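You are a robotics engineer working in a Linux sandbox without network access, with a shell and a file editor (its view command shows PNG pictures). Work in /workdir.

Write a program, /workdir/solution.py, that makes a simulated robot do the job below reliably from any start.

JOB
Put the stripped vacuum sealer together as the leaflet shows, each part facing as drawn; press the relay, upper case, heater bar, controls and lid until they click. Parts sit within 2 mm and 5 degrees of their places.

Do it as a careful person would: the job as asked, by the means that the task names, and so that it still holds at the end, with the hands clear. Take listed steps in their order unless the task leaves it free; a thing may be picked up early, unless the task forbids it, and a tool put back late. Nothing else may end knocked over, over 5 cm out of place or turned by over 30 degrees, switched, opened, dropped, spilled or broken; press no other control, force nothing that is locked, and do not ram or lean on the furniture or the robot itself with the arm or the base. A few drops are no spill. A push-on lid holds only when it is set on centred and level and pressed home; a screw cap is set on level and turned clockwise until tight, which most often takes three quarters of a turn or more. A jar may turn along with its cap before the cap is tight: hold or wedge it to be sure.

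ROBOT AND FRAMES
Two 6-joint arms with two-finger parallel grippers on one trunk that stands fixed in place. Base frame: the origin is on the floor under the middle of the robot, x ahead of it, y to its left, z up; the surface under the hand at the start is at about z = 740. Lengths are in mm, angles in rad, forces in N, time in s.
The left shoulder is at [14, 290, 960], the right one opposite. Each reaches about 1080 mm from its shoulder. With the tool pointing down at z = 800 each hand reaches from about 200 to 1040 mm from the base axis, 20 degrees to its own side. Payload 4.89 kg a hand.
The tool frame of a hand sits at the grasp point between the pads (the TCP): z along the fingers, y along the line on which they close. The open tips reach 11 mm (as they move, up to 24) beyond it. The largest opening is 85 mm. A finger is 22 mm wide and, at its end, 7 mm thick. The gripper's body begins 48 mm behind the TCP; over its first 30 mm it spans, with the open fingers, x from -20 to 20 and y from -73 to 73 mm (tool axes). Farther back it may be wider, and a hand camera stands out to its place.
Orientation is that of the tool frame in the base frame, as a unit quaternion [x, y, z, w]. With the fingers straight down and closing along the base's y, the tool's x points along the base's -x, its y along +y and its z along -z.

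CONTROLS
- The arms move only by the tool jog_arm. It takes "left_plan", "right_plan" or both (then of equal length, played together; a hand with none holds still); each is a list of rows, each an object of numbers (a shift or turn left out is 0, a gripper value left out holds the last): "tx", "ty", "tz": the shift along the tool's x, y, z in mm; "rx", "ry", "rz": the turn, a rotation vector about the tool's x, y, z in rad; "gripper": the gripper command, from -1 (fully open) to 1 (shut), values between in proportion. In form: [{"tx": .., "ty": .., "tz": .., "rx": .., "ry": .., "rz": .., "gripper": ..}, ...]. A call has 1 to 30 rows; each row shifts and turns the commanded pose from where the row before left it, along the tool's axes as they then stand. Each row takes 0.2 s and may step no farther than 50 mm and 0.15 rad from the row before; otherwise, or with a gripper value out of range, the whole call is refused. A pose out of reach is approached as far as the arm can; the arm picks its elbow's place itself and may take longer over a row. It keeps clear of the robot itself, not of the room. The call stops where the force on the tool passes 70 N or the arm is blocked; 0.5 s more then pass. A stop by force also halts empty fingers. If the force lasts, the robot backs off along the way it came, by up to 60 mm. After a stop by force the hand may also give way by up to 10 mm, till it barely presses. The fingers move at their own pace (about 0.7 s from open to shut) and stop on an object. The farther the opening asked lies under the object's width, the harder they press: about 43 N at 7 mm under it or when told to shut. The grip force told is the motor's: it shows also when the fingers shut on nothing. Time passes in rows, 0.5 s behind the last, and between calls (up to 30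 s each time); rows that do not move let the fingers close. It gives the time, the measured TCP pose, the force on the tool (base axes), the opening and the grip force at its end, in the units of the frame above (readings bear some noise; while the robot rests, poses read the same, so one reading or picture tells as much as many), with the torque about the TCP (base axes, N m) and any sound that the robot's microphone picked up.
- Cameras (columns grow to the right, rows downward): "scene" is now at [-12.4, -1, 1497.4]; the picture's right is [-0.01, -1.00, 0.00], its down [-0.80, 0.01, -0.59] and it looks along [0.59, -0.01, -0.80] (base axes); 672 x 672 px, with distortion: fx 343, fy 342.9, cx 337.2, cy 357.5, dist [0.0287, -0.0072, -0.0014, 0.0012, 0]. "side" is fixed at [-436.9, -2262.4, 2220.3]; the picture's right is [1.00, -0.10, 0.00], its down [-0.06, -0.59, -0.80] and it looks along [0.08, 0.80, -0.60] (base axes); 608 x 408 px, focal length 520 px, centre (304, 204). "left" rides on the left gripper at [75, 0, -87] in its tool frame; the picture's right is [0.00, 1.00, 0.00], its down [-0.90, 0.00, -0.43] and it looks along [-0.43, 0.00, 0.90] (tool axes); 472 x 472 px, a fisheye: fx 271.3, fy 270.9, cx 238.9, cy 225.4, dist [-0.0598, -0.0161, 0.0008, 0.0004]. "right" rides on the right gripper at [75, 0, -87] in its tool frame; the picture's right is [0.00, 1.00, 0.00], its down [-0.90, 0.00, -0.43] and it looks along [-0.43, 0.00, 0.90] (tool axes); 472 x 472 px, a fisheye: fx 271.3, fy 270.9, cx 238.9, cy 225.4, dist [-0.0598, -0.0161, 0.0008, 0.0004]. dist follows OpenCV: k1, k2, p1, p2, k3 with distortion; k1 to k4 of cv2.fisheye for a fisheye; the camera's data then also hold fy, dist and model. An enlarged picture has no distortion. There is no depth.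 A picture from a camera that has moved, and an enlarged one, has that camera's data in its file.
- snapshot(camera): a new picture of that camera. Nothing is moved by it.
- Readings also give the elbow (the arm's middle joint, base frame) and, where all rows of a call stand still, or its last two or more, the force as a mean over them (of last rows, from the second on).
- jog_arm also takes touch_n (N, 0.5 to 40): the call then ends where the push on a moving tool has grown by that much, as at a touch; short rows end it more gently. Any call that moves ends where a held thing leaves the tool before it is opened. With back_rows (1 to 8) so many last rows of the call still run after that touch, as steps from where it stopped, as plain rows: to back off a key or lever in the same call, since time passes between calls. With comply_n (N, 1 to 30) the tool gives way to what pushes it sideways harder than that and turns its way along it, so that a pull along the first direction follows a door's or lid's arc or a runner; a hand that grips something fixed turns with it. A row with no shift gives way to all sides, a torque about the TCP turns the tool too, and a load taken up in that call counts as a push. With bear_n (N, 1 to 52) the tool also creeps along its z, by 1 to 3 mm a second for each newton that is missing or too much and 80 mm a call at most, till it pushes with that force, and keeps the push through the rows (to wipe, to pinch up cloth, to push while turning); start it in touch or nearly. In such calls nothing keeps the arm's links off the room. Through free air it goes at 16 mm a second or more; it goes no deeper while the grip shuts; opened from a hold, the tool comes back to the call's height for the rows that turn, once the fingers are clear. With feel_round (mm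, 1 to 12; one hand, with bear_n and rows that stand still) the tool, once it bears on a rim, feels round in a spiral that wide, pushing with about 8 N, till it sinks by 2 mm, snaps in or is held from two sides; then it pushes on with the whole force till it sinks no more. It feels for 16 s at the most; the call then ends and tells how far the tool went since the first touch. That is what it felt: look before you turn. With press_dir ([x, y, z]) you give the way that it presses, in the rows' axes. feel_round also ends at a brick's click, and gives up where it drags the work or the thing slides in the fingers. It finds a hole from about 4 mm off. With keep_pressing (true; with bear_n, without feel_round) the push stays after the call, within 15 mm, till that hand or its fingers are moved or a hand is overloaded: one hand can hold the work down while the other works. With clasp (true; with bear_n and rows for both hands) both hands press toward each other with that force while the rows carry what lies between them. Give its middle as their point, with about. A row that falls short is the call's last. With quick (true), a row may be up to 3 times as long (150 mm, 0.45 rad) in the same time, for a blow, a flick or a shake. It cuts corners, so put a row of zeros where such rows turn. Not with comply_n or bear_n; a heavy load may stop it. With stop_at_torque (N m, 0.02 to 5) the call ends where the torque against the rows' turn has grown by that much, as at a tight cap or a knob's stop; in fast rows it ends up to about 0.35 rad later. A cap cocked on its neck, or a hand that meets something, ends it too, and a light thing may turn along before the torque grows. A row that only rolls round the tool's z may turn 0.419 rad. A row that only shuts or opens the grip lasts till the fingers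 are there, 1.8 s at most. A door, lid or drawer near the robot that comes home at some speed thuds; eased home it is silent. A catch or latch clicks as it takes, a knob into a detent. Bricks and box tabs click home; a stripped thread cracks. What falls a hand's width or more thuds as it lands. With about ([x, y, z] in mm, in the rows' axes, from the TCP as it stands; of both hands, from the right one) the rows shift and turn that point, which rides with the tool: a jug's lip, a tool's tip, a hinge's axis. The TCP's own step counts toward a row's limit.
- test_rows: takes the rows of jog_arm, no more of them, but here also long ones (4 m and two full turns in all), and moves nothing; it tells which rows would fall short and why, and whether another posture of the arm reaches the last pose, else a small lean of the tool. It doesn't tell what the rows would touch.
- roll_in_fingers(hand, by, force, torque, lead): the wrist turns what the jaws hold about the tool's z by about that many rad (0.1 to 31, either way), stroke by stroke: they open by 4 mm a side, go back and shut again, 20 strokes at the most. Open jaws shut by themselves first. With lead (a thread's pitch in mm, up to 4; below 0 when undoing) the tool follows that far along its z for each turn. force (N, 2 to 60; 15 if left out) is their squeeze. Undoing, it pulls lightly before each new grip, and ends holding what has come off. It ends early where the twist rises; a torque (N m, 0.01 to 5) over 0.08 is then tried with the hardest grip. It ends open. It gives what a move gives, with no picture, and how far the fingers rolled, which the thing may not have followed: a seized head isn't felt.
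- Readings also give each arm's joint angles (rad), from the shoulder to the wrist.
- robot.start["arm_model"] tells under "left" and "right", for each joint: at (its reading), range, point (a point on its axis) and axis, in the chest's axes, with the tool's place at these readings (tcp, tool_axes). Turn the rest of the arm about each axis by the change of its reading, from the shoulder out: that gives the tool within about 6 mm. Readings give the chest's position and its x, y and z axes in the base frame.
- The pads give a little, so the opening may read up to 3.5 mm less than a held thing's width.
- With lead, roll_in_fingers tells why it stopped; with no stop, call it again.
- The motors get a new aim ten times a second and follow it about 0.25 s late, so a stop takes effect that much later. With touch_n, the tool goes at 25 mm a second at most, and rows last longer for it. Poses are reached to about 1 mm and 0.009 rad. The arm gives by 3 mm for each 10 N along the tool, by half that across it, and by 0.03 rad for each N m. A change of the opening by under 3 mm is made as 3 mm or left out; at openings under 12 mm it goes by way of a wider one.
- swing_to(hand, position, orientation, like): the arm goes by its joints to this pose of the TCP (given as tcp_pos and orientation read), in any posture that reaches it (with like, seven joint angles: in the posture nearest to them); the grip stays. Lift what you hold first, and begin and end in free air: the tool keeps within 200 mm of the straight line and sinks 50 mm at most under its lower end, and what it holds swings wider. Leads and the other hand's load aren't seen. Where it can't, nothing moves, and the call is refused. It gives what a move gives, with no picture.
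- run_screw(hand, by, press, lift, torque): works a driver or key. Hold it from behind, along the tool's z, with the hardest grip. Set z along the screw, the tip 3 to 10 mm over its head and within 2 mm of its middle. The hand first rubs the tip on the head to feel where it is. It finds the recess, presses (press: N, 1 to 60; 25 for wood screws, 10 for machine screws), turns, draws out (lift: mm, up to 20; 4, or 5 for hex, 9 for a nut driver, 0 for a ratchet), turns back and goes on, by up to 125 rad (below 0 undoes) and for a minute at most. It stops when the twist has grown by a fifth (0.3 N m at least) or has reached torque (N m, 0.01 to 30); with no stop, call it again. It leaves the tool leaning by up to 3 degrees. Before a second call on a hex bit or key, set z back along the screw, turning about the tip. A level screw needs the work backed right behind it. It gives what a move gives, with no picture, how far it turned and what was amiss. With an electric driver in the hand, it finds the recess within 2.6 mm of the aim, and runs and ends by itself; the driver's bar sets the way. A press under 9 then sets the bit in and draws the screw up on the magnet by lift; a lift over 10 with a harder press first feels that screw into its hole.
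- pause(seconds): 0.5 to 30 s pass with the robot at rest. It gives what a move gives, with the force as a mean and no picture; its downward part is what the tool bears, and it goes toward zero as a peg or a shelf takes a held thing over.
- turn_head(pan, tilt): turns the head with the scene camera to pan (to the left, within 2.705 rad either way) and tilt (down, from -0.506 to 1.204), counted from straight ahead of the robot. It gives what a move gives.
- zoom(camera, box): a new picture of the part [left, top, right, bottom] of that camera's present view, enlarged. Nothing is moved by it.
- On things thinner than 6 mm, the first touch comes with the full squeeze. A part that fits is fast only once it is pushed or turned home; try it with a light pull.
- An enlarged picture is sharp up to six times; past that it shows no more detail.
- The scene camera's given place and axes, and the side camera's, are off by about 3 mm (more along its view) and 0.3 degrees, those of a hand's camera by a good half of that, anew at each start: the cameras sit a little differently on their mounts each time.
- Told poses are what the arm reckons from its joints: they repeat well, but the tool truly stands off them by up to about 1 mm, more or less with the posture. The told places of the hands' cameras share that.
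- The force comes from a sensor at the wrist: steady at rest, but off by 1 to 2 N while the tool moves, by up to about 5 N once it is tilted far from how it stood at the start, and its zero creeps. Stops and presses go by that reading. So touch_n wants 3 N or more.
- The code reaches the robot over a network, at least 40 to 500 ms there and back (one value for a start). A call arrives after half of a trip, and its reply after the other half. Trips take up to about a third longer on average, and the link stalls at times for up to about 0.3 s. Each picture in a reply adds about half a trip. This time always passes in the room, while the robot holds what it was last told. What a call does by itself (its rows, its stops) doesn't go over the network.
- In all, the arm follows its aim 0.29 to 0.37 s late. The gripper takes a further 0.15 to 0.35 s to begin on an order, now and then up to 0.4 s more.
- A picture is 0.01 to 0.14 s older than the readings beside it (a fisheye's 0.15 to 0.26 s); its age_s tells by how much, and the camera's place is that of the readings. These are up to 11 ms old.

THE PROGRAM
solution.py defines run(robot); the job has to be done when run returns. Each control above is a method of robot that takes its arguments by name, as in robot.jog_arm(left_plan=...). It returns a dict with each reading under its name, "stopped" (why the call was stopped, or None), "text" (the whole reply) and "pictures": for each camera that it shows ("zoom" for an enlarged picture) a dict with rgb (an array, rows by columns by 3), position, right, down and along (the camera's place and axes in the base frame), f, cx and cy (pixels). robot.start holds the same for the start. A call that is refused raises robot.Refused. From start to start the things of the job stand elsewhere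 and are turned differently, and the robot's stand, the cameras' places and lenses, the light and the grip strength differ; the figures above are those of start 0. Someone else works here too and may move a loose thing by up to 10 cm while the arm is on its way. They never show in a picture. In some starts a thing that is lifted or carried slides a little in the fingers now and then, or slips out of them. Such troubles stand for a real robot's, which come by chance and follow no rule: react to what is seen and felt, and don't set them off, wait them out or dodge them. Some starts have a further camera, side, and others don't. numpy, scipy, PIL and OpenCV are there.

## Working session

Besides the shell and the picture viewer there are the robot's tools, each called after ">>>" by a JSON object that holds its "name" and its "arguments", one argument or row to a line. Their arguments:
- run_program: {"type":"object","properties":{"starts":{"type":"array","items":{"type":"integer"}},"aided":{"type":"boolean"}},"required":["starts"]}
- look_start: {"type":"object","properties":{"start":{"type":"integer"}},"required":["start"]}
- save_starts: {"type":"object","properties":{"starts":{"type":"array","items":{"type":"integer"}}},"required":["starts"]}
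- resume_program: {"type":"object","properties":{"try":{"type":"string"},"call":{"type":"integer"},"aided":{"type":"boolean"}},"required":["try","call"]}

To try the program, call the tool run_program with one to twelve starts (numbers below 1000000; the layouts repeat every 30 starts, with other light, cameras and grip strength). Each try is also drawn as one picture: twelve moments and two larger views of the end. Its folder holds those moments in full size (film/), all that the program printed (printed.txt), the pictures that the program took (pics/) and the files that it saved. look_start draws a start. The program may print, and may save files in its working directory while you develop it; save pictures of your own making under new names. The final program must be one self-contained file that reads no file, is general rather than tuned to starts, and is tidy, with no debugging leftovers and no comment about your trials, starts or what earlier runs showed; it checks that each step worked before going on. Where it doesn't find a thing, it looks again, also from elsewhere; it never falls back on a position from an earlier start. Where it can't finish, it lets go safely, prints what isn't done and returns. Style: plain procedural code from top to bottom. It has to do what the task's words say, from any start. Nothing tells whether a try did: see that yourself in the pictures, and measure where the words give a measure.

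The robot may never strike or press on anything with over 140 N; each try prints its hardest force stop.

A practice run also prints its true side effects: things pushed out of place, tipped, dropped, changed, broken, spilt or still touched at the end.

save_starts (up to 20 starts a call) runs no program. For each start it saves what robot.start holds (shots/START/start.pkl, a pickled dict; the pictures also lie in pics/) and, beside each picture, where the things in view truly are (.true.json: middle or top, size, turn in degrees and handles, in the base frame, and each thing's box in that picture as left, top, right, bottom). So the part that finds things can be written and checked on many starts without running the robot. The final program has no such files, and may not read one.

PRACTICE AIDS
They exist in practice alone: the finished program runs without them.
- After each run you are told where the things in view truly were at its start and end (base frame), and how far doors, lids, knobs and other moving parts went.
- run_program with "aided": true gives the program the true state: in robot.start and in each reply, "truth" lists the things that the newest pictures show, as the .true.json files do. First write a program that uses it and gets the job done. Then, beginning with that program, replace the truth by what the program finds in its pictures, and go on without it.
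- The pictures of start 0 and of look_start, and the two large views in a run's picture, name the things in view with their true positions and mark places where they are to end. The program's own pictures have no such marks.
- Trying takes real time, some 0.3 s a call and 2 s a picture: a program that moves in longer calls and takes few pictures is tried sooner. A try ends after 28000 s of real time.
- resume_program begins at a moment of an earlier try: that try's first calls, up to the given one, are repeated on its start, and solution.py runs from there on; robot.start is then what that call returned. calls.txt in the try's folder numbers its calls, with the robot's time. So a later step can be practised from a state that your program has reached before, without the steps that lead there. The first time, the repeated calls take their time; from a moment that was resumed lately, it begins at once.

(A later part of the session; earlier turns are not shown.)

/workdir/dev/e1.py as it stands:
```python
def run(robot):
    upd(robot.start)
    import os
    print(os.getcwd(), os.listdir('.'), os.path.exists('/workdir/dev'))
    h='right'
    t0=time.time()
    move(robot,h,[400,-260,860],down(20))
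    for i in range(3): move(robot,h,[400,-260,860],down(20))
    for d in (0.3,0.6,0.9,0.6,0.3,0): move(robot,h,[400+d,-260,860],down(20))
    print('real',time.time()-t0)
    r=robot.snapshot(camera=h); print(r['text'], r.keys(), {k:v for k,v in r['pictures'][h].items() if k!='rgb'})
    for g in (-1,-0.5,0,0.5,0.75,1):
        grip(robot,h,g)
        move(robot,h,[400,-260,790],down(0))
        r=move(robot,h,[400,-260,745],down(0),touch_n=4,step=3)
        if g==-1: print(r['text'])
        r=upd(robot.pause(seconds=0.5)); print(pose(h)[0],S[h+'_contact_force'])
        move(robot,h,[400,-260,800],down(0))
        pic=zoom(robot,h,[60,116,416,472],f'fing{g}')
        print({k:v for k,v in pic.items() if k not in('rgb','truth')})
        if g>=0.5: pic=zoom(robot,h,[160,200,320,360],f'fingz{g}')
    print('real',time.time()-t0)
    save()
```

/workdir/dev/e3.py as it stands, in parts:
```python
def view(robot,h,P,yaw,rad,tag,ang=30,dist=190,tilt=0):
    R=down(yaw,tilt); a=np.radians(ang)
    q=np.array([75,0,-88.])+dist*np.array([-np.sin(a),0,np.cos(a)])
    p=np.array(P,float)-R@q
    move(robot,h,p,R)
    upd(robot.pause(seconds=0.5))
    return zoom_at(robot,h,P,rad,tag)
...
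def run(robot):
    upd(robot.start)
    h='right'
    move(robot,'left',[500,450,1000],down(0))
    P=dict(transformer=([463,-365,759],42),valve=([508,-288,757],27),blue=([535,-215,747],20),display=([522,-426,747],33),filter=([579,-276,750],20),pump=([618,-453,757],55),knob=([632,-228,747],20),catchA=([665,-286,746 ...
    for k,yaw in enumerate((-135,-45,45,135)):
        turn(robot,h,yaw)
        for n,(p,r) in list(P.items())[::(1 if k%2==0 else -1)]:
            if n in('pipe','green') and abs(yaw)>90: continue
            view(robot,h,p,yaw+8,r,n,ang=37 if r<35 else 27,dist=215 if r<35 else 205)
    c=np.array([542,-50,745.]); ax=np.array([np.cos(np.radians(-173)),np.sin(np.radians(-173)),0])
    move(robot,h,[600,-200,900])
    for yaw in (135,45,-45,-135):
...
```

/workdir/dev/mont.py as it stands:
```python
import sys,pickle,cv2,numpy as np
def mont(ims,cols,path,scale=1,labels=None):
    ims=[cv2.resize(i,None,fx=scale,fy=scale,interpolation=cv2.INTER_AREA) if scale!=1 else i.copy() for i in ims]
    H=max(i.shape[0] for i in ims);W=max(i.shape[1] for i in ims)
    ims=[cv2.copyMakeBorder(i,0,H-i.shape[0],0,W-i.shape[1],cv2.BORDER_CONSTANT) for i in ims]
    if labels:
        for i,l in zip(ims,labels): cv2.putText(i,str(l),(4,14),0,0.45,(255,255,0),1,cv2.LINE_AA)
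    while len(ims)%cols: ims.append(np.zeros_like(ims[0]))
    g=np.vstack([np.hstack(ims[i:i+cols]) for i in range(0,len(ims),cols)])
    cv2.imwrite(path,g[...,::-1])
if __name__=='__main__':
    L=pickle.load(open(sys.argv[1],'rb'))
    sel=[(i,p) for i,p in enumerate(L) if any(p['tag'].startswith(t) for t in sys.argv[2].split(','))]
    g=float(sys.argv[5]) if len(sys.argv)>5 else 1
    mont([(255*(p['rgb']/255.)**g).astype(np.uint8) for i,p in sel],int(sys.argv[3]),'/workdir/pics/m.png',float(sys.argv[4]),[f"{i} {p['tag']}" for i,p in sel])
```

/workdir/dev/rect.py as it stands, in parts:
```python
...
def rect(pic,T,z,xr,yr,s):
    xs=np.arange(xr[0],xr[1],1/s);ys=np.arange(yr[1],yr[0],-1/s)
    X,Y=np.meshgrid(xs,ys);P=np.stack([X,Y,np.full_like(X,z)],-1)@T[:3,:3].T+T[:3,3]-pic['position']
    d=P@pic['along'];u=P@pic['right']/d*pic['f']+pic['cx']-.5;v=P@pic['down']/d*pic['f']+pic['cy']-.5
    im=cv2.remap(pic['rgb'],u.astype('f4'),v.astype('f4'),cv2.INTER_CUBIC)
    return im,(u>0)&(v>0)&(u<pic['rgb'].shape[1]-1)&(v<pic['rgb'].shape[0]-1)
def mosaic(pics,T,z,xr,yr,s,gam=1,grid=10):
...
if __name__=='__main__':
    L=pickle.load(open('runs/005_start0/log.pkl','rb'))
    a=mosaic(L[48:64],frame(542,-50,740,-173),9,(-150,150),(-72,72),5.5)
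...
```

View /workdir/pics/m1.png

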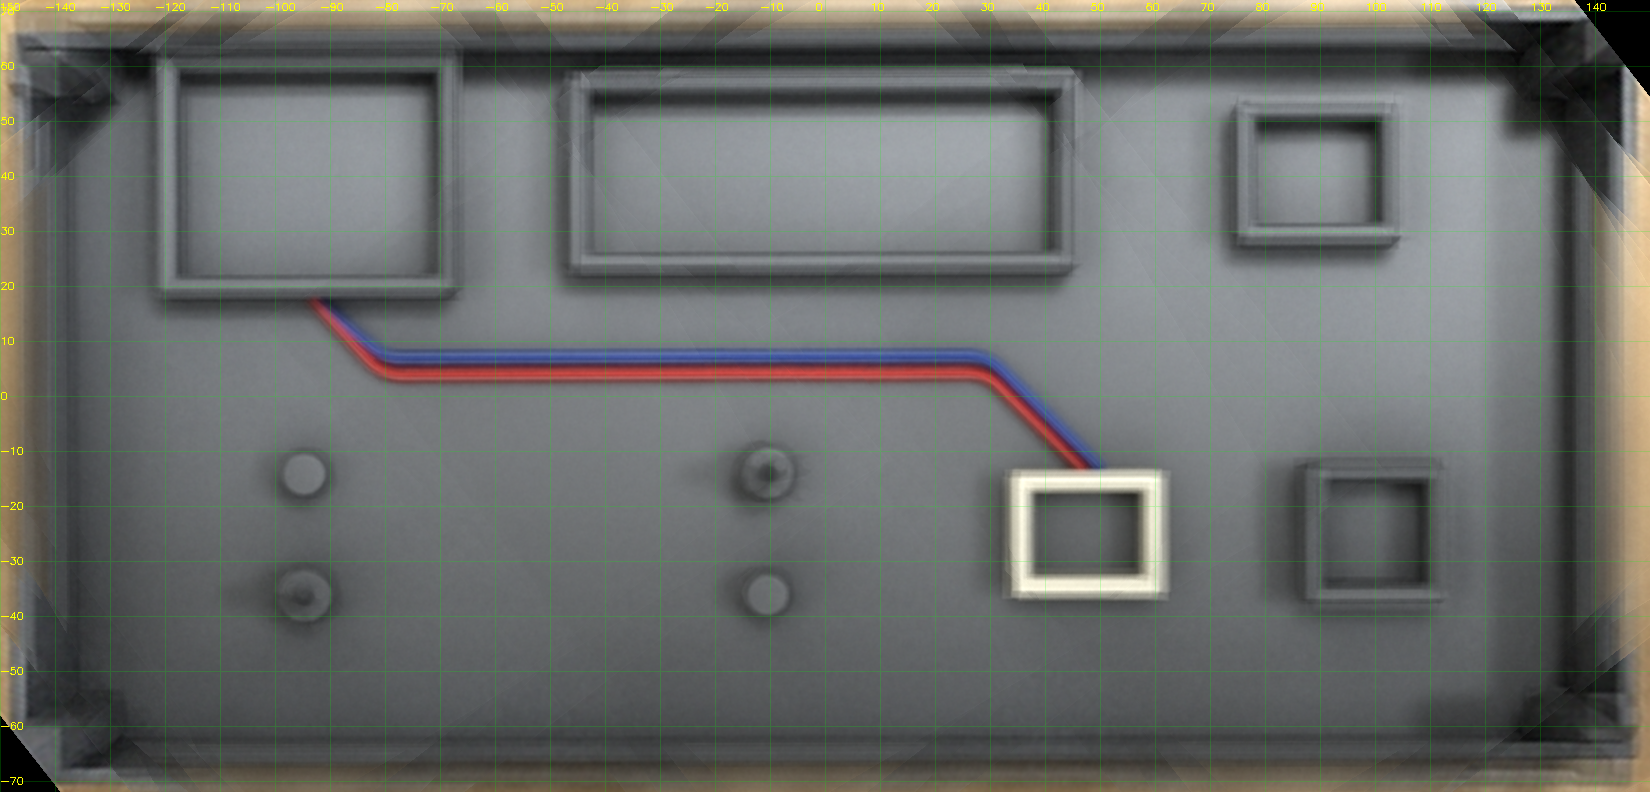

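View /workdir/pics/m2.png

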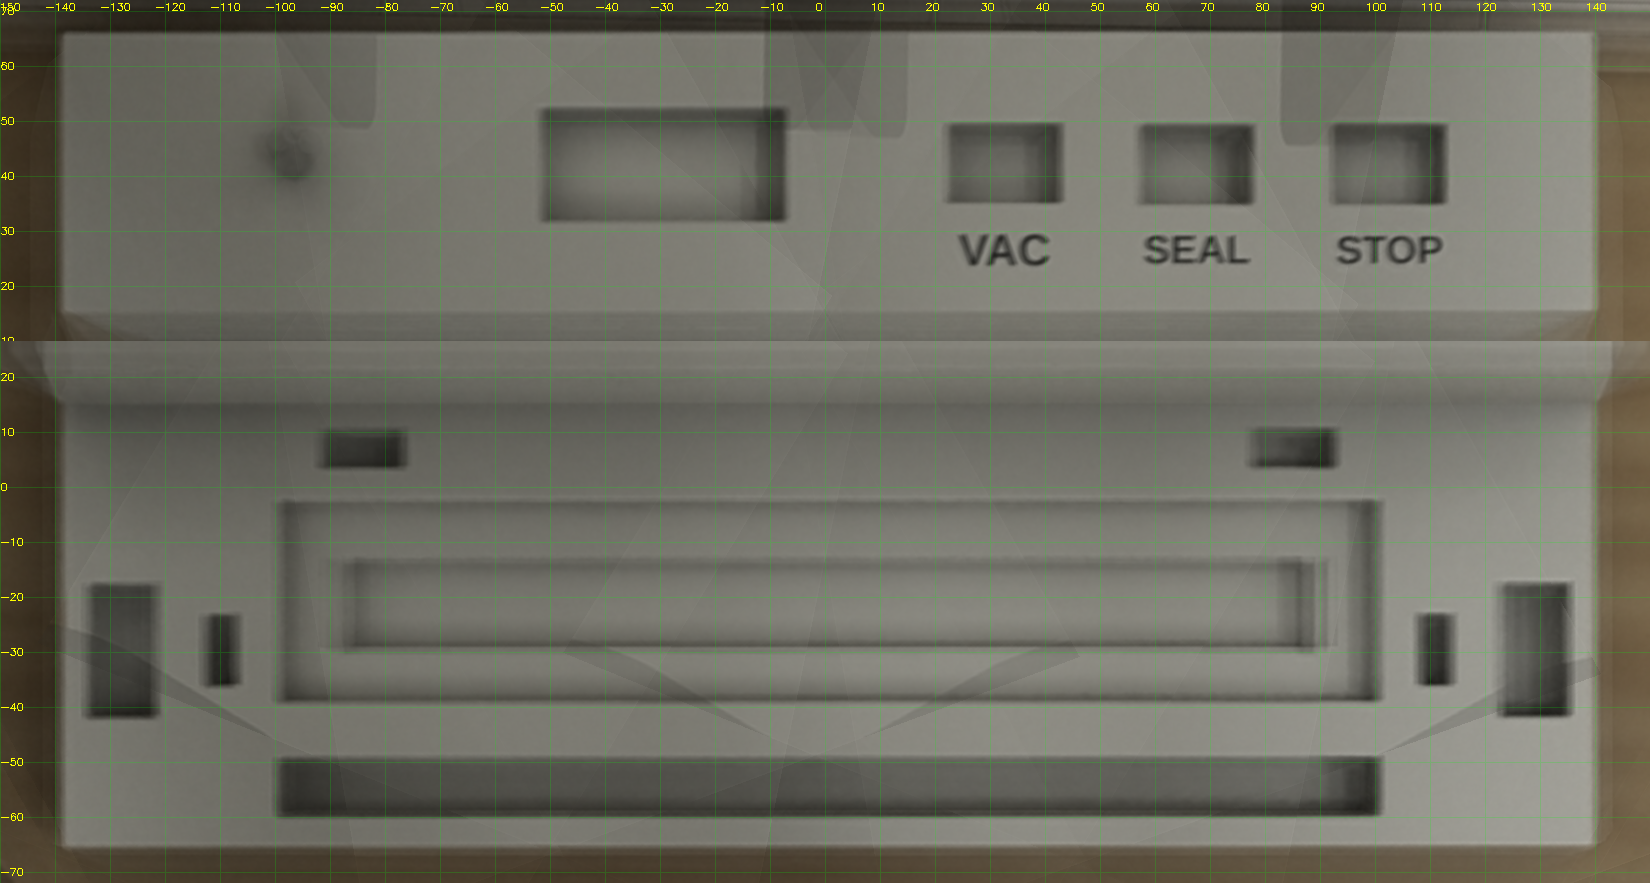

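```bash
cd /workdir; mkdir -p src; cat > src/a_geom.py <<'EOF'
import cv2
import numpy as np
from scipy.spatial.transform import Rotation

# ---------------------------------------------------------------- poses


def spin(vector):
    return Rotation.from_rotvec(np.asarray(vector, float)).as_matrix()


def spin_of(matrix):
    return Rotation.from_matrix(matrix[:3, :3]).as_rotvec()


def pose(place=(0, 0, 0), axes=None):
    result = np.eye(4)
    result[:3, 3] = place
    if axes is not None:
        result[:3, :3] = axes
    return result


def flat(x, y, z, yaw=0.0):
    return pose((x, y, z), spin((0, 0, yaw)))


def carry(frame, points):
    return np.asarray(points, float) @ frame[:3, :3].T + frame[:3, 3]


def unit(vectors):
    return vectors / np.maximum(np.linalg.norm(vectors, axis=-1, keepdims=True), 1e-9)


def wrap(angle):
    return (angle + np.pi) % (2 * np.pi) - np.pi


inverse = np.linalg.inv

# ---------------------------------------------------------------- shapes
# A shape is a list of pieces. A piece has bounding planes (it hides what lies behind it), edges, or both.
# An edge is a row: its two ends, the normals of its two faces, and 1 where it shows as a crease.


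def prism(rings, colour=None, drawn=True):
    """A convex solid through a stack of equally long, anticlockwise rings of points."""
    rings = np.asarray(rings, float)
    after = np.roll(rings, -1, 1)
    count = rings.shape[1]
    sides = unit(np.cross(after[:-1] - rings[:-1] + after[1:] - rings[1:], rings[1:] - rings[:-1]))
    axis = unit(np.cross(rings[0, 1] - rings[0, 0], rings[0, 2] - rings[0, 1]))
    caps = np.tile(axis, (1, count, 1))
    layers = np.concatenate([-caps, sides, caps])
    around = np.concatenate([rings, after, layers[:-1], layers[1:]], -1).reshape(-1, 12)
    upward = np.concatenate([rings[:-1], rings[1:], np.roll(sides, 1, 1), sides], -1).reshape(-1, 12)
    edges = np.vstack([around, upward])
    edges = np.column_stack([edges, (edges[:, 6:9] * edges[:, 9:12]).sum(1) < 0.8])
    normals = np.vstack([sides.reshape(-1, 3), -axis, axis])
    anchors = np.vstack([rings[:-1].reshape(-1, 3), rings[0, 0], rings[-1, 0]])
    return dict(planes=np.column_stack([normals, (normals * anchors).sum(1)]), corners=rings.reshape(-1, 3),
                edges=edges if drawn else edges[:0], colour=colour)


def oblong(x, y, length, width, z, cut=0.0):
    a, b = length / 2, width / 2
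    if not cut:
        return [(x + a, y - b, z), (x + a, y + b, z), (x - a, y + b, z), (x - a, y - b, z)]
    return [(x + u, y + v, z) for u, v in ((a, cut - b), (a, b - cut), (a - cut, b), (cut - a, b),
                                           (-a, b - cut), (-a, cut - b), (cut - a, -b), (a - cut, -b))]


def block(x, y, length, width, low, high, colour=None, foot=0.0, head=0.0, cut=0.0, drawn=True):
    """An upright box, with chamfers round its foot and head and on its upright edges."""
    steps = ([(low, foot)] if foot else []) + [(low + foot, 0), (high - head, 0)] + ([(high, head)] if head else [])
    return prism([oblong(x, y, length - 2 * i, width - 2 * i, z, cut) for z, i in steps], colour, drawn)


def drum(x, y, steps, colour=None, lying=False):
    """A round solid through (height, radius) steps; a lying one has its axis along x, at (y, z) = (x, y)."""
    turns = np.arange(32) * np.pi / 16
    rings = np.array([np.column_stack([x + r * np.cos(turns), y + r * np.sin(turns), z + 0 * turns])
                      for z, r in steps])
    return prism(rings[..., [2, 0, 1]] if lying else rings, colour)


def lines(points, closed=True, normal=(0, 0, 1)):
    points = np.asarray(points, float)
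    ends = np.column_stack([points, np.roll(points, -1, 0)])[:None if closed else -1]
    return dict(edges=np.column_stack([ends, np.tile([*normal, *normal, 1], (len(ends), 1))]))


def circle(x, y, z, radius):
    turns = np.arange(16) * np.pi / 8
    return lines(np.column_stack([x + radius * np.cos(turns), y + radius * np.sin(turns), z + 0 * turns]))


def slab(x, y, length, width, low, high, holes, colour=None):
    """The hiding pieces of a plate with holes (x, y, length, width) right through it."""
    cuts = sorted({y - width / 2, y + width / 2} | {h[1] + s * h[3] / 2 for h in holes for s in (-1, 1)})
    pieces = []
    for near, far in zip(cuts, cuts[1:]):
        crossed = sorted(h for h in holes if abs((near + far) / 2 - h[1]) < h[3] / 2)
        ends = [x - length / 2] + [h[0] + s * h[2] / 2 for h in crossed for s in (-1, 1)] + [x + length / 2]
        pieces += [block((a + b) / 2, (near + far) / 2, b - a, far - near, low, high, colour, drawn=False)
                   for a, b in zip(ends[::2], ends[1::2])]
    return pieces


def recess(x, y, length, width, low, high):
    return [lines(oblong(x, y, length, width, z)) for z in (low, high)]


def hollow(x, y, length, width, inner_length, inner_width, low, high, colour=None, floor=None):
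    """Four walls round a hole."""
    return ([dict(edges=block(x, y, length, width, low, high)['edges'])]
            + recess(x, y, inner_length, inner_width, low if floor is None else floor, high)
            + slab(x, y, length, width, low, high, [(x, y, inner_length, inner_width)], colour))


def shape(pieces, spacing):
    """Join the pieces and set points along their edges."""
    solids = [p for p in pieces if 'planes' in p]
    edges = np.vstack([p['edges'] for p in pieces])
    lengths = np.linalg.norm(edges[:, 3:6] - edges[:, :3], axis=1)
    counts = np.maximum(np.round(lengths / spacing), 1).astype(int)
    index = np.repeat(np.arange(len(edges)), counts)
    share = np.concatenate([(np.arange(n) + 0.5) / n for n in counts])
    rows = edges[index]
    corners = np.vstack([p['corners'] for p in solids])
    return dict(edges=edges, index=index, share=share, solids=solids, corners=corners,
                points=rows[:, :3] + share[:, None] * (rows[:, 3:6] - rows[:, :3]),
                ways=unit(rows[:, 3:6] - rows[:, :3]), faces=rows[:, 6:12].reshape(-1, 2, 3),
                crease=rows[:, 12] > 0, weight=np.minimum((lengths / counts / spacing)[index], 1),
                planes=np.vstack([p['planes'] for p in solids]),
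                starts=np.cumsum([0] + [len(p['planes']) for p in solids[:-1]]),
                middle=(corners.min(0) + corners.max(0)) / 2, size=np.ptp(corners, axis=0))


def hidden(model, points, eye):
    """Which points the model hides from an eye, all in the model's frame."""
    normals, offsets = model['planes'][:, :3], model['planes'][:, 3]
    rays = unit(eye - points)
    gap = offsets - 0.05 - points @ normals.T
    rate = rays @ normals.T
    reach = gap / np.where(np.abs(rate) < 1e-9, 1e-9, rate)
    enter = np.maximum.reduceat(np.where(rate <= -1e-9, reach, 0), model['starts'], 1)
    leave = np.minimum.reduceat(np.where(rate > -1e-9, reach, 1e9), model['starts'], 1)
    return (leave > np.maximum(enter, 0) + 0.02).any(1)


def in_sight(model, frame, eye, others=()):
    """The indices of the model's edge points that an eye sees, past the other (model, frame) pairs."""
    local = carry(inverse(frame), eye)
    facing = np.einsum('ijk,ik->ij', model['faces'], local - model['points']) > 0
    seen = np.flatnonzero((facing[:, 0] != facing[:, 1]) | (model['crease'] & facing.any(1)))
    seen = seen[~hidden(model, model['points'][seen], local)]
    for other, place in others:
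        back = inverse(place)
        seen = seen[~hidden(other, carry(back @ frame, model['points'][seen]), carry(back, eye))]
    return seen


# ---------------------------------------------------------------- fitting shapes to pictures
# A view holds a picture without distortion: image, f, centre and the camera's frame.


def project(view, points):
    local = carry(inverse(view['frame']), points)
    return view['f'] * local[..., :2] / np.maximum(local[..., 2:], 1) + view['centre']


def sample(image, pixels):
    grid = pixels.astype(np.float32).reshape(len(pixels), -1, 2)
    found = cv2.remap(image, grid, None, cv2.INTER_LINEAR, borderMode=cv2.BORDER_REPLICATE)
    return found.reshape(pixels.shape[:-1] + image.shape[2:])


def edges_in(view, model, frame, others=()):
    """The visible edge points that lie within the picture: indices, places, pixels and pixel normals."""
    seen = in_sight(model, frame, view['frame'][:3, 3], others)
    points = carry(frame, model['points'][seen])
    pixels = project(view, points)
    along = project(view, points + model['ways'][seen] @ frame[:3, :3].T) - pixels
    keep = ((pixels > 4) & (pixels < len(view['image']) - 5)).all(1)
    return seen[keep], points[keep], pixels[keep], unit(along[keep])[:, ::-1] * (1, -1)


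def contrast(view, pixels, normals, reach):
    """How clear an edge there is, from 0 to 1, at each whole pixel across the given edge points."""
    across = np.arange(-reach - 2, reach + 3)[None, :, None, None] * normals[:, None, None]
    along = np.array([-3, -1.5, 0, 1.5, 3])[None, None, :, None] * (normals[:, ::-1] * (1, -1))[:, None, None]
    profile = sample(view['image'], pixels[:, None, None] + across + along).mean(2)
    slope = np.linalg.norm(profile[:, 2:] - profile[:, :-2], axis=-1)
    before, here, after = slope[:, :-2], slope[:, 1:-1], slope[:, 2:]
    peak = (here >= before) & (here > after)
    offset = np.arange(-reach, reach + 1) + 0.5 * (after - before) / np.maximum(2 * here - before - after, 1e-6)
    return np.where(peak, here ** 2 / (here ** 2 + view['grain'] ** 2), 0), np.where(peak, offset, 0)


def match(view, pixels, normals, spread):
    """For each edge point, the offset of the likeliest edge in the picture and the trust in it."""
    clear, offset = contrast(view, pixels, normals, int(2.5 * spread) + 1)
    merit = clear * np.exp(-0.5 * (offset / spread) ** 2)
    best = (np.arange(len(pixels)), merit.argmax(1))
    return offset[best], merit[best]


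def pull(view, points, normals):
    """How far each edge point moves across its edge, in pixels, for a shift in space."""
    local = carry(inverse(view['frame']), points)
    slope = np.column_stack([normals, -(normals * local[:, :2]).sum(1) / local[:, 2]])
    return (slope * view['f'] / local[:, 2:]) @ view['frame'][:3, :3].T


def nudge(frame, pivot, step):
    turn = spin(step[3:])
    return pose(pivot + step[:3] - turn @ pivot, turn) @ frame


def make_view(picture, frame=None):
    if frame is None:
        frame = pose(picture['position'], np.column_stack([picture[k] for k in ('right', 'down', 'along')]))
        frame[:3, :3] = spin(spin_of(frame))
    image = cv2.GaussianBlur((picture['rgb'].astype(np.float32) + 8) ** 0.7, (0, 0), 0.8)
    slope = np.linalg.norm(cv2.blur(image[:, 2:] - image[:, :-2], (1, 7)), axis=-1)
    return dict(frame=frame, f=picture['f'], centre=np.array([picture['cx'], picture['cy']]) - 0.5,
                rgb=picture['rgb'], image=image, grain=3.5 * float(np.percentile(slope, 40)) + 0.1)
EOF
cat > dev/ba.py <<'EOF'
import sys,pickle
sys.path.insert(0,'/workdir/src');sys.path.insert(0,'/workdir/dev')
from a_geom import *
from mont import mont
np.set_printoptions(precision=2,suppress=True,linewidth=200)
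def draw(view,model,frame,others=(),gam=0.7,s=1):
    im=(255*(view['rgb']/255.)**gam).astype('u1')
    if s!=1: im=cv2.resize(im,None,fx=s,fy=s,interpolation=cv2.INTER_CUBIC)
    seen,pts,px,n=edges_in(view,model,frame,others)
    if len(px):
        o,m=match(view,px,n,1.5)
        for p,k in zip(px,m):
            c=(0,255,0) if k>.4 else (255,0,0)
            cv2.circle(im,tuple(int(round(x)) for x in ((p+.5)*s-.5)*16),14,c,-1,cv2.LINE_AA,4)
    return im
def ba(items,mounts,spreads=(6,4,3,2,1.5,1.2,1.2),free_mount=True,view_sig=0.25,pvar=3.0):
    """items: dict(name, fn, par(dict), free(list), frame, pics, spacing, sig(6))"""
    for it in items:
        it.setdefault('vc',[np.zeros(6) for p in it['pics']])
        it.setdefault('views',[make_view(p) for p in it['pics']])
        it.setdefault('told',[v['frame'].copy() for v in it['views']])
        it.setdefault('frame0',it['frame'].copy()); it['par0']=dict(it['par'])
    hands=list(mounts)
    for sp in spreads:
        n=6*len(hands)
        for it in items: it['o']=n; n+=6+len(it['free'])+6*len(it['pics'])
        H=np.zeros((n,n));g=np.zeros(n)
        for k,h in enumerate(hands):
            w=np.array([2,2,2,.005,.005,.005])**-2.*(1 if free_mount else 1e9)
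            H[6*k:6*k+6,6*k:6*k+6]+=np.diag(w)
            if free_mount: g[6*k:6*k+6]-=w*mounts[h]
        for it in items:
            m=it['model']=shape(it['fn'](**it['par']),it['spacing']);F=it['frame'];o=it['o'];nf=len(it['free'])
            D=[]
            for k in it['free']:
                q=dict(it['par']);q[k]+=1e-3
                e=np.vstack([p['edges'] for p in it['fn'](**q)])[m['index']]
                D.append(((e[:,:3]+m['share'][:,None]*(e[:,3:6]-e[:,:3]))-m['points'])@F[:3,:3].T/1e-3)
            w=np.array(it.get('sig',[5,5,.3,1e-4,1e-4,.1]))**-2.
            H[o:o+6,o:o+6]+=np.diag(w); g[o:o+6]-=w*np.r_[F[:3,3]-it['frame0'][:3,3],spin_of(F@inverse(it['frame0']))]
            for j,k in enumerate(it['free']): H[o+6+j,o+6+j]+=pvar**-2; g[o+6+j]-=(it['par'][k]-it['par0'][k])/pvar**2
            res=[];mer=[]
            for j,(p,v) in enumerate(zip(it['pics'],it['views'])):
                mo=mounts[p['hand']]+it['vc'][j]
                v['frame']=it['told'][j]@pose(mo[:3],spin(mo[3:]))
                ov=o+6+nf+6*j
                w=np.array([view_sig]*3+[view_sig*2e-3]*3)**-2.
                H[ov:ov+6,ov:ov+6]+=np.diag(w);g[ov:ov+6]-=w*it['vc'][j]
                seen,pts,px,nr=edges_in(v,m,F,it.get('others',()))
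                if len(seen)<3: continue
                off,merit=match(v,px,nr,sp)
                J=pull(v,pts,nr);Rc=v['frame'][:3,:3]
                Jc=-np.column_stack([J@Rc,np.cross(pts-v['frame'][:3,3],J)@Rc])
                A=np.column_stack([Jc,J,np.cross(pts-F[:3,3],J)]+[(J*d[seen]).sum(1) for d in D]+[Jc])
                k=6*hands.index(p['hand'])
                idx=np.r_[k:k+6,o:o+6+nf,ov:ov+6]
                w=merit*m['weight'][seen]/(0.7*sp)**2*.5
                H[np.ix_(idx,idx)]+=A.T@(A*w[:,None]);g[idx]+=A.T@(w*off)
                res.append((w*off**2).sum()/w.sum());mer.append(np.average(merit,weights=m['weight'][seen]))
            it['rms']=np.sqrt(res);it['merit']=np.array(mer)
        x=np.linalg.solve(H,g);C=np.sqrt(np.diag(np.linalg.inv(H)))
        for k,h in enumerate(hands): mounts[h]=mounts[h]+x[6*k:6*k+6]
        for it in items:
            o=it['o'];nf=len(it['free'])
            it['frame']=nudge(it['frame'],it['frame'][:3,3],x[o:o+6])
            for j,k in enumerate(it['free']): it['par'][k]+=x[o+6+j]
            it['sd']={k:C[o+6+j] for j,k in enumerate(it['free'])}
            for j in range(len(it['pics'])): it['vc'][j]+=x[o+6+nf+6*j:o+12+nf+6*j]
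    for it in items: it['model']=shape(it['fn'](**it['par']),it['spacing'])
    return C[:6*len(hands)]
def report(items,mounts):
    for h,m in mounts.items(): print(h,'mount',m[:3],m[3:]*1e3)
    for it in items:
        F=it['frame']
        print(it['name'],F[:3,3],'yaw %.2f'%np.degrees(np.arctan2(F[1,0],F[0,0])),'rms %.2f merit'%it['rms'].mean(),it['merit'][:8],'vc %.2f'%np.std(np.array(it['vc'])[:,:3]))
        if it['free']: print('    ',' '.join(f"{k}={it['par'][k]:.2f}"+('?' if it['sd'][k]>.15 else '') for k in it['free']))
def show(items,path,cols=4,scale=1,gam=.7,n=99):
    mont([draw(v,it['model'],it['frame'],it.get('others',()),gam) for it in items for v in it['views'][:n]],cols,path,scale)
EOF
cat > dev/m1.py <<'EOF'
from ba import *
L=pickle.load(open('runs/005_start0/log.pkl','rb'))
def pics(t): return [p for p in L if p['tag']==t]
r=np.radians
def valve(l=22,w=18,h=26,b0=10,b1=16,nr=2.5,nh=35,nx=0,f=1.2):
    return [block(0,0,l,w,0,h,foot=f),block(0,0,l+.2,w+.2,b0,b1),drum(nx,0,[(h,nr),(nh-1.2,nr),(nh,nr-1.)])]
def transformer(l=46,w=36,bh=6,cl=44,cw=16,h=38,yl=30,yw=34,y0=8,y1=34,f=1.2):
    return [block(0,0,l,w,0,bh,foot=f),block(0,0,cl,cw,bh,h),block(0,0,yl,yw,y0,y1,foot=1.3,head=1.3,cut=1.3)]
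def pump(l=84,w=28,bh=5,hx=28,hl=28,hw=28,hh=27,nx=30,nr=2.5,nh=35,cz=17,cr=12,c0=-40,f=1.2):
    return [block(0,0,l,w,0,bh,foot=f),block(hx,0,hl,hw,bh,hh,head=.6),drum(nx,0,[(hh,nr),(nh-1.2,nr),(nh,nr-1.)]),drum(0,cz,[(c0,cr),(hx-hl/2,cr)],lying=True)]
def key(l=20,w=14,h=14,f=1.2): return [block(0,0,l,w,0,h,foot=f)]
def display(l=44,w=20,h=14,f=1.2,sl=36,sw=14): return [block(0,0,l,w,0,h,foot=f),lines(oblong(0,0,sl,sw,h))]
def can(rad=9,h=20,f=1.2): return [drum(0,0,[(0,rad-f),(f,rad),(h,rad)])]
def board(l=100,w=36,t=1.6,bl=24,bw=22,h=16,hx=42,hy=11,hr=2.5,cx=30,cy=8,cr=3.5,ch=12,kx=22,ky=10,kl=10,kw=6,kh=3.5):
    return [block(0,0,l,w,0,t),block(0,0,bl,bw,t,h)]+[q for s in(-1,1) for q in (circle(s*hx,s*hy,t,hr),drum(s*cx,-s*cy,[(t,cr),(ch,cr)]),block(s*kx,s*ky,kl,kw,t,kh))]
def pipe(d=30,rad=6.5,h=17,tz=12,tr=4.5): return [drum(s*d,0,[(0,rad),(h,rad)]) for s in(-1,1)]+[drum(0,tz,[(-d,tr),(d,tr)],lying=True)]
def heater(l=200,w=10,h=12,sl=194,sw=3,f=1.2): return [block(0,0,l,w,0,h,foot=f),lines(oblong(0,0,sl,sw,h))]
def gasket(l=200,w=36,h=12,il=184,iw=20): return hollow(0,0,l,w,il,iw,0,h)
def tray(l=180,w=16,h=14,il=175,iw=11,fl=2.5): return hollow(0,0,l,w,il,iw,0,h,floor=fl)
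def lid(l=230,w=60,z0=12,h=20,tx=85,ty=35,tl=12,tw=12,t0=12,t1=20):
    return [block(0,0,l,w,z0,h,head=.8)]+[block(s*tx,ty,tl,tw,t0,t1) for s in (-1,1)]
import inspect
def item(name,fn,x,y,yaw,spacing=1.5,fixed=(),**kw):
    par={k:float(v.default) for k,v in inspect.signature(fn).parameters.items()};par.update(kw)
    return dict(name=name,fn=fn,par=par,free=[k for k in par if k not in fixed and fixed!='all'],frame=flat(x,y,740,r(yaw)),pics=pics(name),spacing=spacing)
if __name__=='__main__':
    mounts=dict(right=np.zeros(6),left=np.zeros(6))
    its=[item('valve',valve,508,-288,-26),item('transformer',transformer,463,-365,-179),item('pump',pump,618,-453,-41),item('green',key,894,-340,78),item('filter',can,579,-276,0),
    item('board',board,760,-324,-89),item('pipe',pipe,823,-459,33),item('heater',heater,632,316,-6),item('gasket',gasket,779,247,173),item('tray',tray,644,440,27)]
    ba(its,mounts,spreads=(12,10,8,6,6,4,4,3,2,1.5,1.2,1.2),pvar=1.)
    report(its,mounts)
    show(its,'pics/m.png',5,.7,n=2)
EOF
time python3 dev/m1.py
```

```text
right mount [ 0.11 -0.16  1.71] [-1.31  0.02 -0.42]
left mount [ 2.05 -1.26  2.47] [-1.92 -8.31  6.43]
valve [ 508.37 -288.5   740.09] yaw -25.95 rms 0.54 merit [0.84 0.84 0.81 0.8 ] vc 0.13
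     l=21.86 w=17.87 h=26.17? b0=11.39? b1=16.89? nr=2.48 nh=34.28? nx=0.03 f=0.51?
transformer [ 464.05 -365.46  740.17] yaw -178.51 rms 0.62 merit [0.72 0.72 0.71 0.66] vc 0.14
     l=45.71? w=35.86 bh=8.53? cl=45.49? cw=17.49 h=37.58? yl=29.25 yw=35.35 y0=9.21? y1=32.97? f=0.75?
pump [ 618.23 -453.14  739.83] yaw -41.30 rms 0.63 merit [0.69 0.8  0.72 0.76] vc 0.13
     l=83.61? w=28.08 bh=1.57? hx=26.77 hl=29.53 hw=27.37 hh=26.77? nx=29.90 nr=2.47 nh=34.92? cz=17.28? cr=12.42 c0=-38.59? f=2.79?
green [ 894.49 -340.56  739.88] yaw 77.07 rms 0.66 merit [0.81 0.7 ] vc 0.09
     l=19.55 w=13.49 h=13.34? f=0.56?
filter [ 579.44 -276.58  739.93] yaw 2.05 rms 0.47 merit [0.85 0.84 0.88 0.89] vc 0.07
     rad=8.95 h=19.46? f=0.93?
board [ 761.05 -323.96  740.15] yaw -88.80 rms 0.50 merit [0.85 0.83 0.82 0.84] vc 0.15
     l=99.85? w=36.06 t=0.92 bl=23.66 bw=23.67 h=15.17 hx=41.88? hy=11.02 hr=2.53 cx=29.93 cy=7.96 cr=3.84 ch=12.16 kx=23.90 ky=8.00 kl=10.14 kw=6.16 kh=1.53
pipe [ 823.65 -459.67  739.99] yaw 32.99 rms 0.40 merit [0.88 0.9 ] vc 0.10
     d=29.83 rad=6.44 h=16.80 tz=11.74 tr=4.93
heater [632.12 316.29 739.63] yaw -6.15 rms 0.96 merit [0.34 0.42 0.39 0.51 0.38 0.35 0.52 0.47] vc 0.42
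     l=200.41? w=9.73 h=10.81 sl=194.00? sw=3.11 f=-0.22
gasket [779.25 247.09 740.18] yaw 172.90 rms 0.68 merit [0.42 0.38 0.43 0.41 0.56 0.55] vc 0.62
     l=202.02? w=35.87? h=10.25 il=182.41? iw=19.24
tray [643.55 439.71 740.25] yaw 26.54 rms 0.80 merit [0.41 0.44 0.61 0.5  0.38 0.38 0.5  0.48] vc 0.30
     l=177.40? w=15.72 h=12.12 il=175.46? iw=10.62 fl=-2.78
real	0m4.157s
user	0m5.215s
sys	0m0.370s
```

View /workdir/pics/m.png

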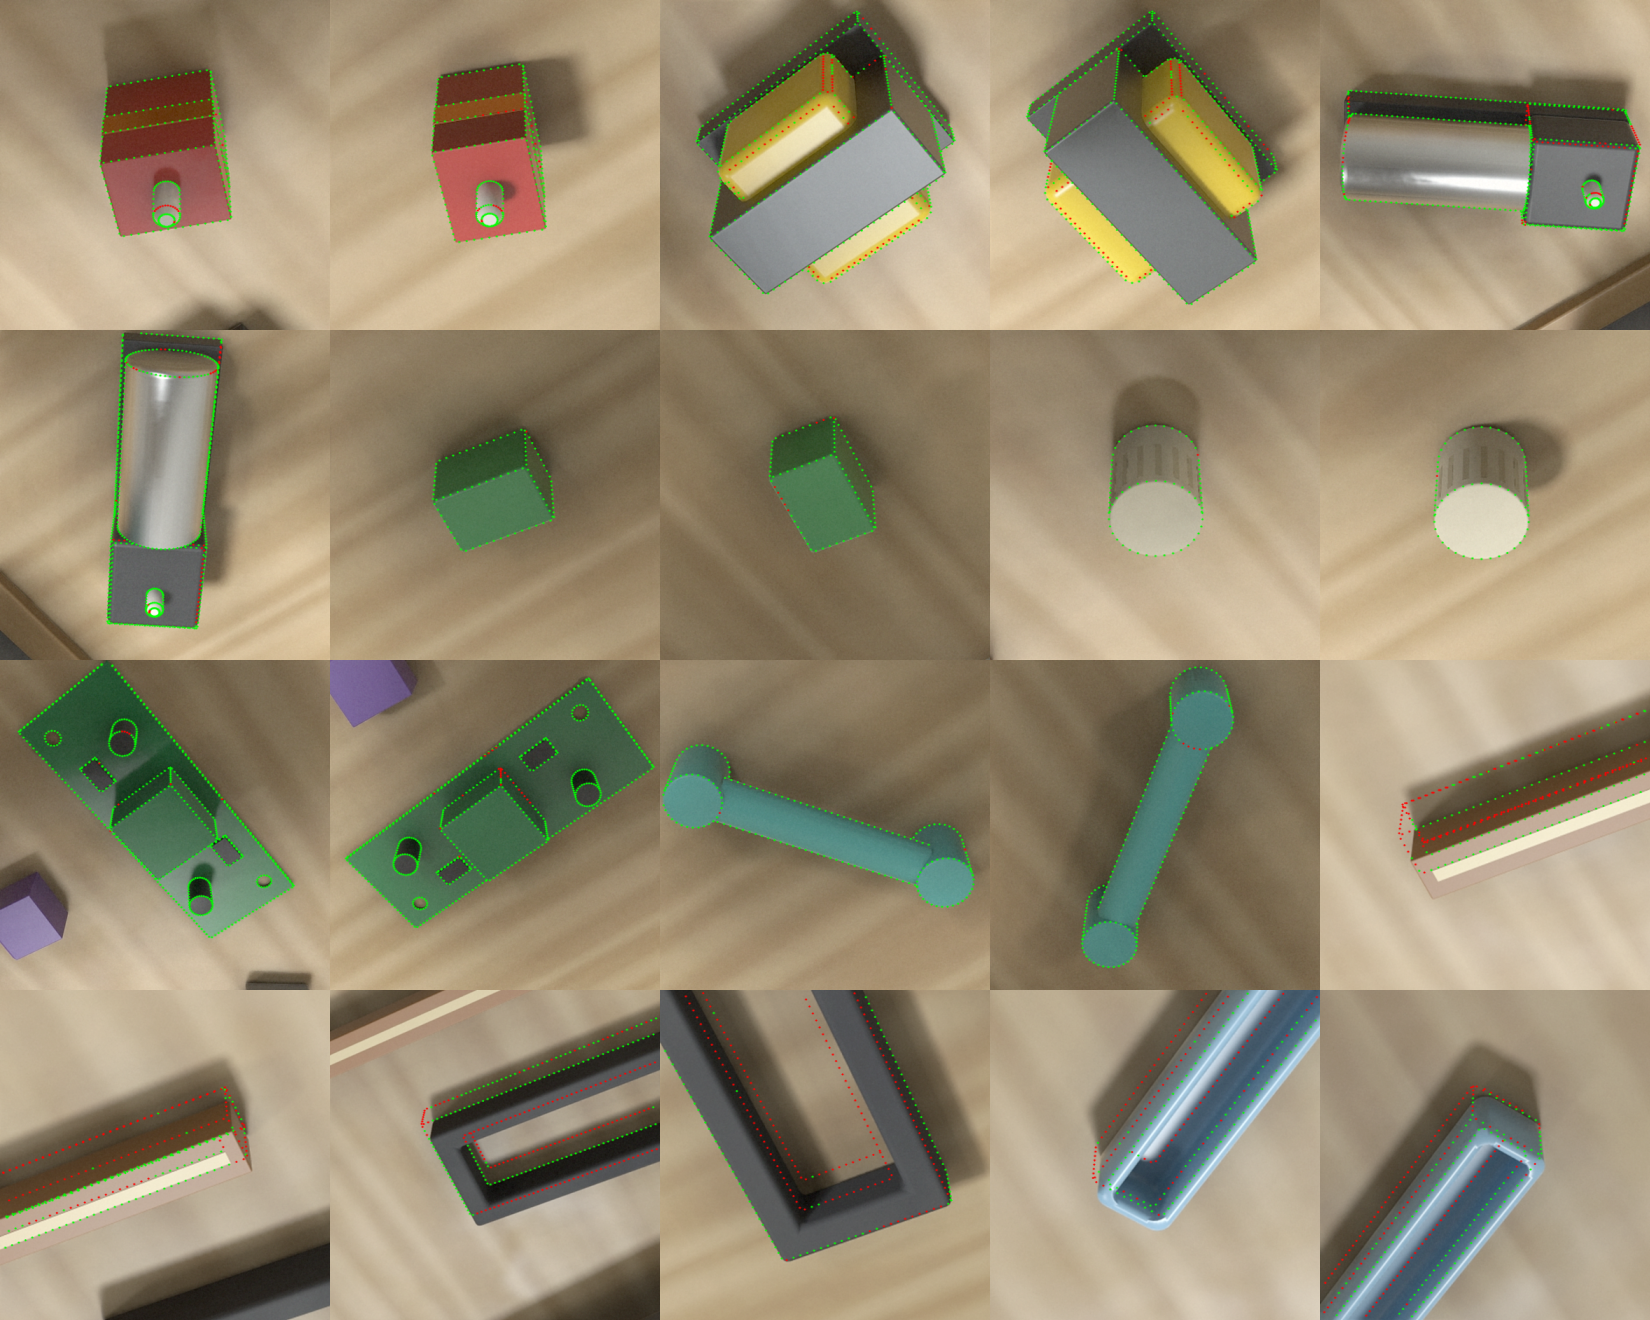

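```bash
cd /workdir; cat > dev/m2.py <<'EOF'
from m1 import *
best=None
for dz in (-4,-2,0,2,4):
  for dy in (-2,0,2):
    mounts=dict(left=np.array([0,dy,dz,0,0,0.]))
    its=[item('heater',heater,632,316,-6,3,'all'),item('gasket',gasket,779,247,173,3,'all')]
    ba(its,mounts,spreads=(10,8,6,4,3,2))
    s=np.mean([i['merit'].mean() for i in its]);print(dz,dy,round(s,2),mounts['left'])
    if best is None or s>best[0]: best=s,mounts
mounts=best[1]
its=[item('heater',heater,632,316,-6),item('gasket',gasket,779,247,173),item('tray',tray,644,440,27)]
ba(its,mounts,spreads=(8,6,6,4,4,3,2,1.5,1.2,1.2),pvar=1.)
report(its,mounts)
from rect import *
ps=pics('lid')
for p in ps: p['position']=p['position']+mounts['left'][:3]@np.array([p['right'],p['down'],p['along']])
ims=[mosaic(ps,frame(662,156,740,-3),z,(-130,130),(-45,55),5,1) for z in (16,20)]
cv2.imwrite('pics/m.png',np.vstack(ims)[...,::-1])
EOF
time python3 dev/m2.py
```

```text
-4 -2 0.56 [ 1.44 -1.63 -1.41  0.   -0.01  0.  ]
-4 0 0.49 [ 1.54 -0.59 -2.43 -0.   -0.    0.01]
-4 2 0.46 [-2.29  1.18 -2.46 -0.    0.01  0.  ]
-2 -2 0.61 [ 0.57 -2.5  -1.03  0.   -0.01 -0.  ]
-2 0 0.48 [ 1.25 -1.06 -1.12 -0.01 -0.    0.01]
-2 2 0.45 [-1.93  1.41 -2.69 -0.    0.01  0.  ]
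0 -2 0.62 [ 0.53 -2.73 -1.41 -0.   -0.01 -0.  ]
0 0 0.51 [ 1.42 -1.26 -0.72 -0.   -0.    0.01]
0 2 0.45 [-2.12  1.68 -2.51 -0.    0.01  0.  ]
2 -2 0.65 [ 0.12 -3.32 -1.72 -0.   -0.    0.  ]
2 0 0.52 [ 1.26 -1.65 -0.64 -0.   -0.    0.  ]
2 2 0.45 [-1.85  2.26 -2.24  0.    0.01  0.  ]
4 -2 0.65 [ 0.24 -3.15 -0.91 -0.   -0.    0.  ]
4 0 0.54 [ 2.01 -0.13  0.8   0.   -0.01  0.01]
4 2 0.45 [-1.84  2.29 -2.16  0.    0.01  0.  ]
left mount [-0.13 -2.95  1.07] [ 1.06 -3.03 -0.13]
heater [631.83 315.1  739.92] yaw -5.65 rms 0.54 merit [0.91 0.82 0.92 0.95 0.78 0.79 0.83 0.85] vc 0.09
     l=200.05? w=9.92 h=11.68? sl=194.25? sw=2.71 f=0.60?
gasket [778.9  246.59 740.07] yaw 173.49 rms 0.60 merit [0.7  0.67 0.68 0.73 0.81 0.86] vc 0.13
     l=199.92? w=35.91? h=10.55 il=186.44? iw=22.48?
tray [643.46 439.54 740.07] yaw 26.90 rms 0.66 merit [0.72 0.71 0.71 0.75 0.72 0.66 0.67 0.7 ] vc 0.14
     l=179.09? w=15.60 h=13.11 il=174.41? iw=10.55 fl=1.85
real	0m6.693s
user	0m10.570s
sys	0m0.459s
```

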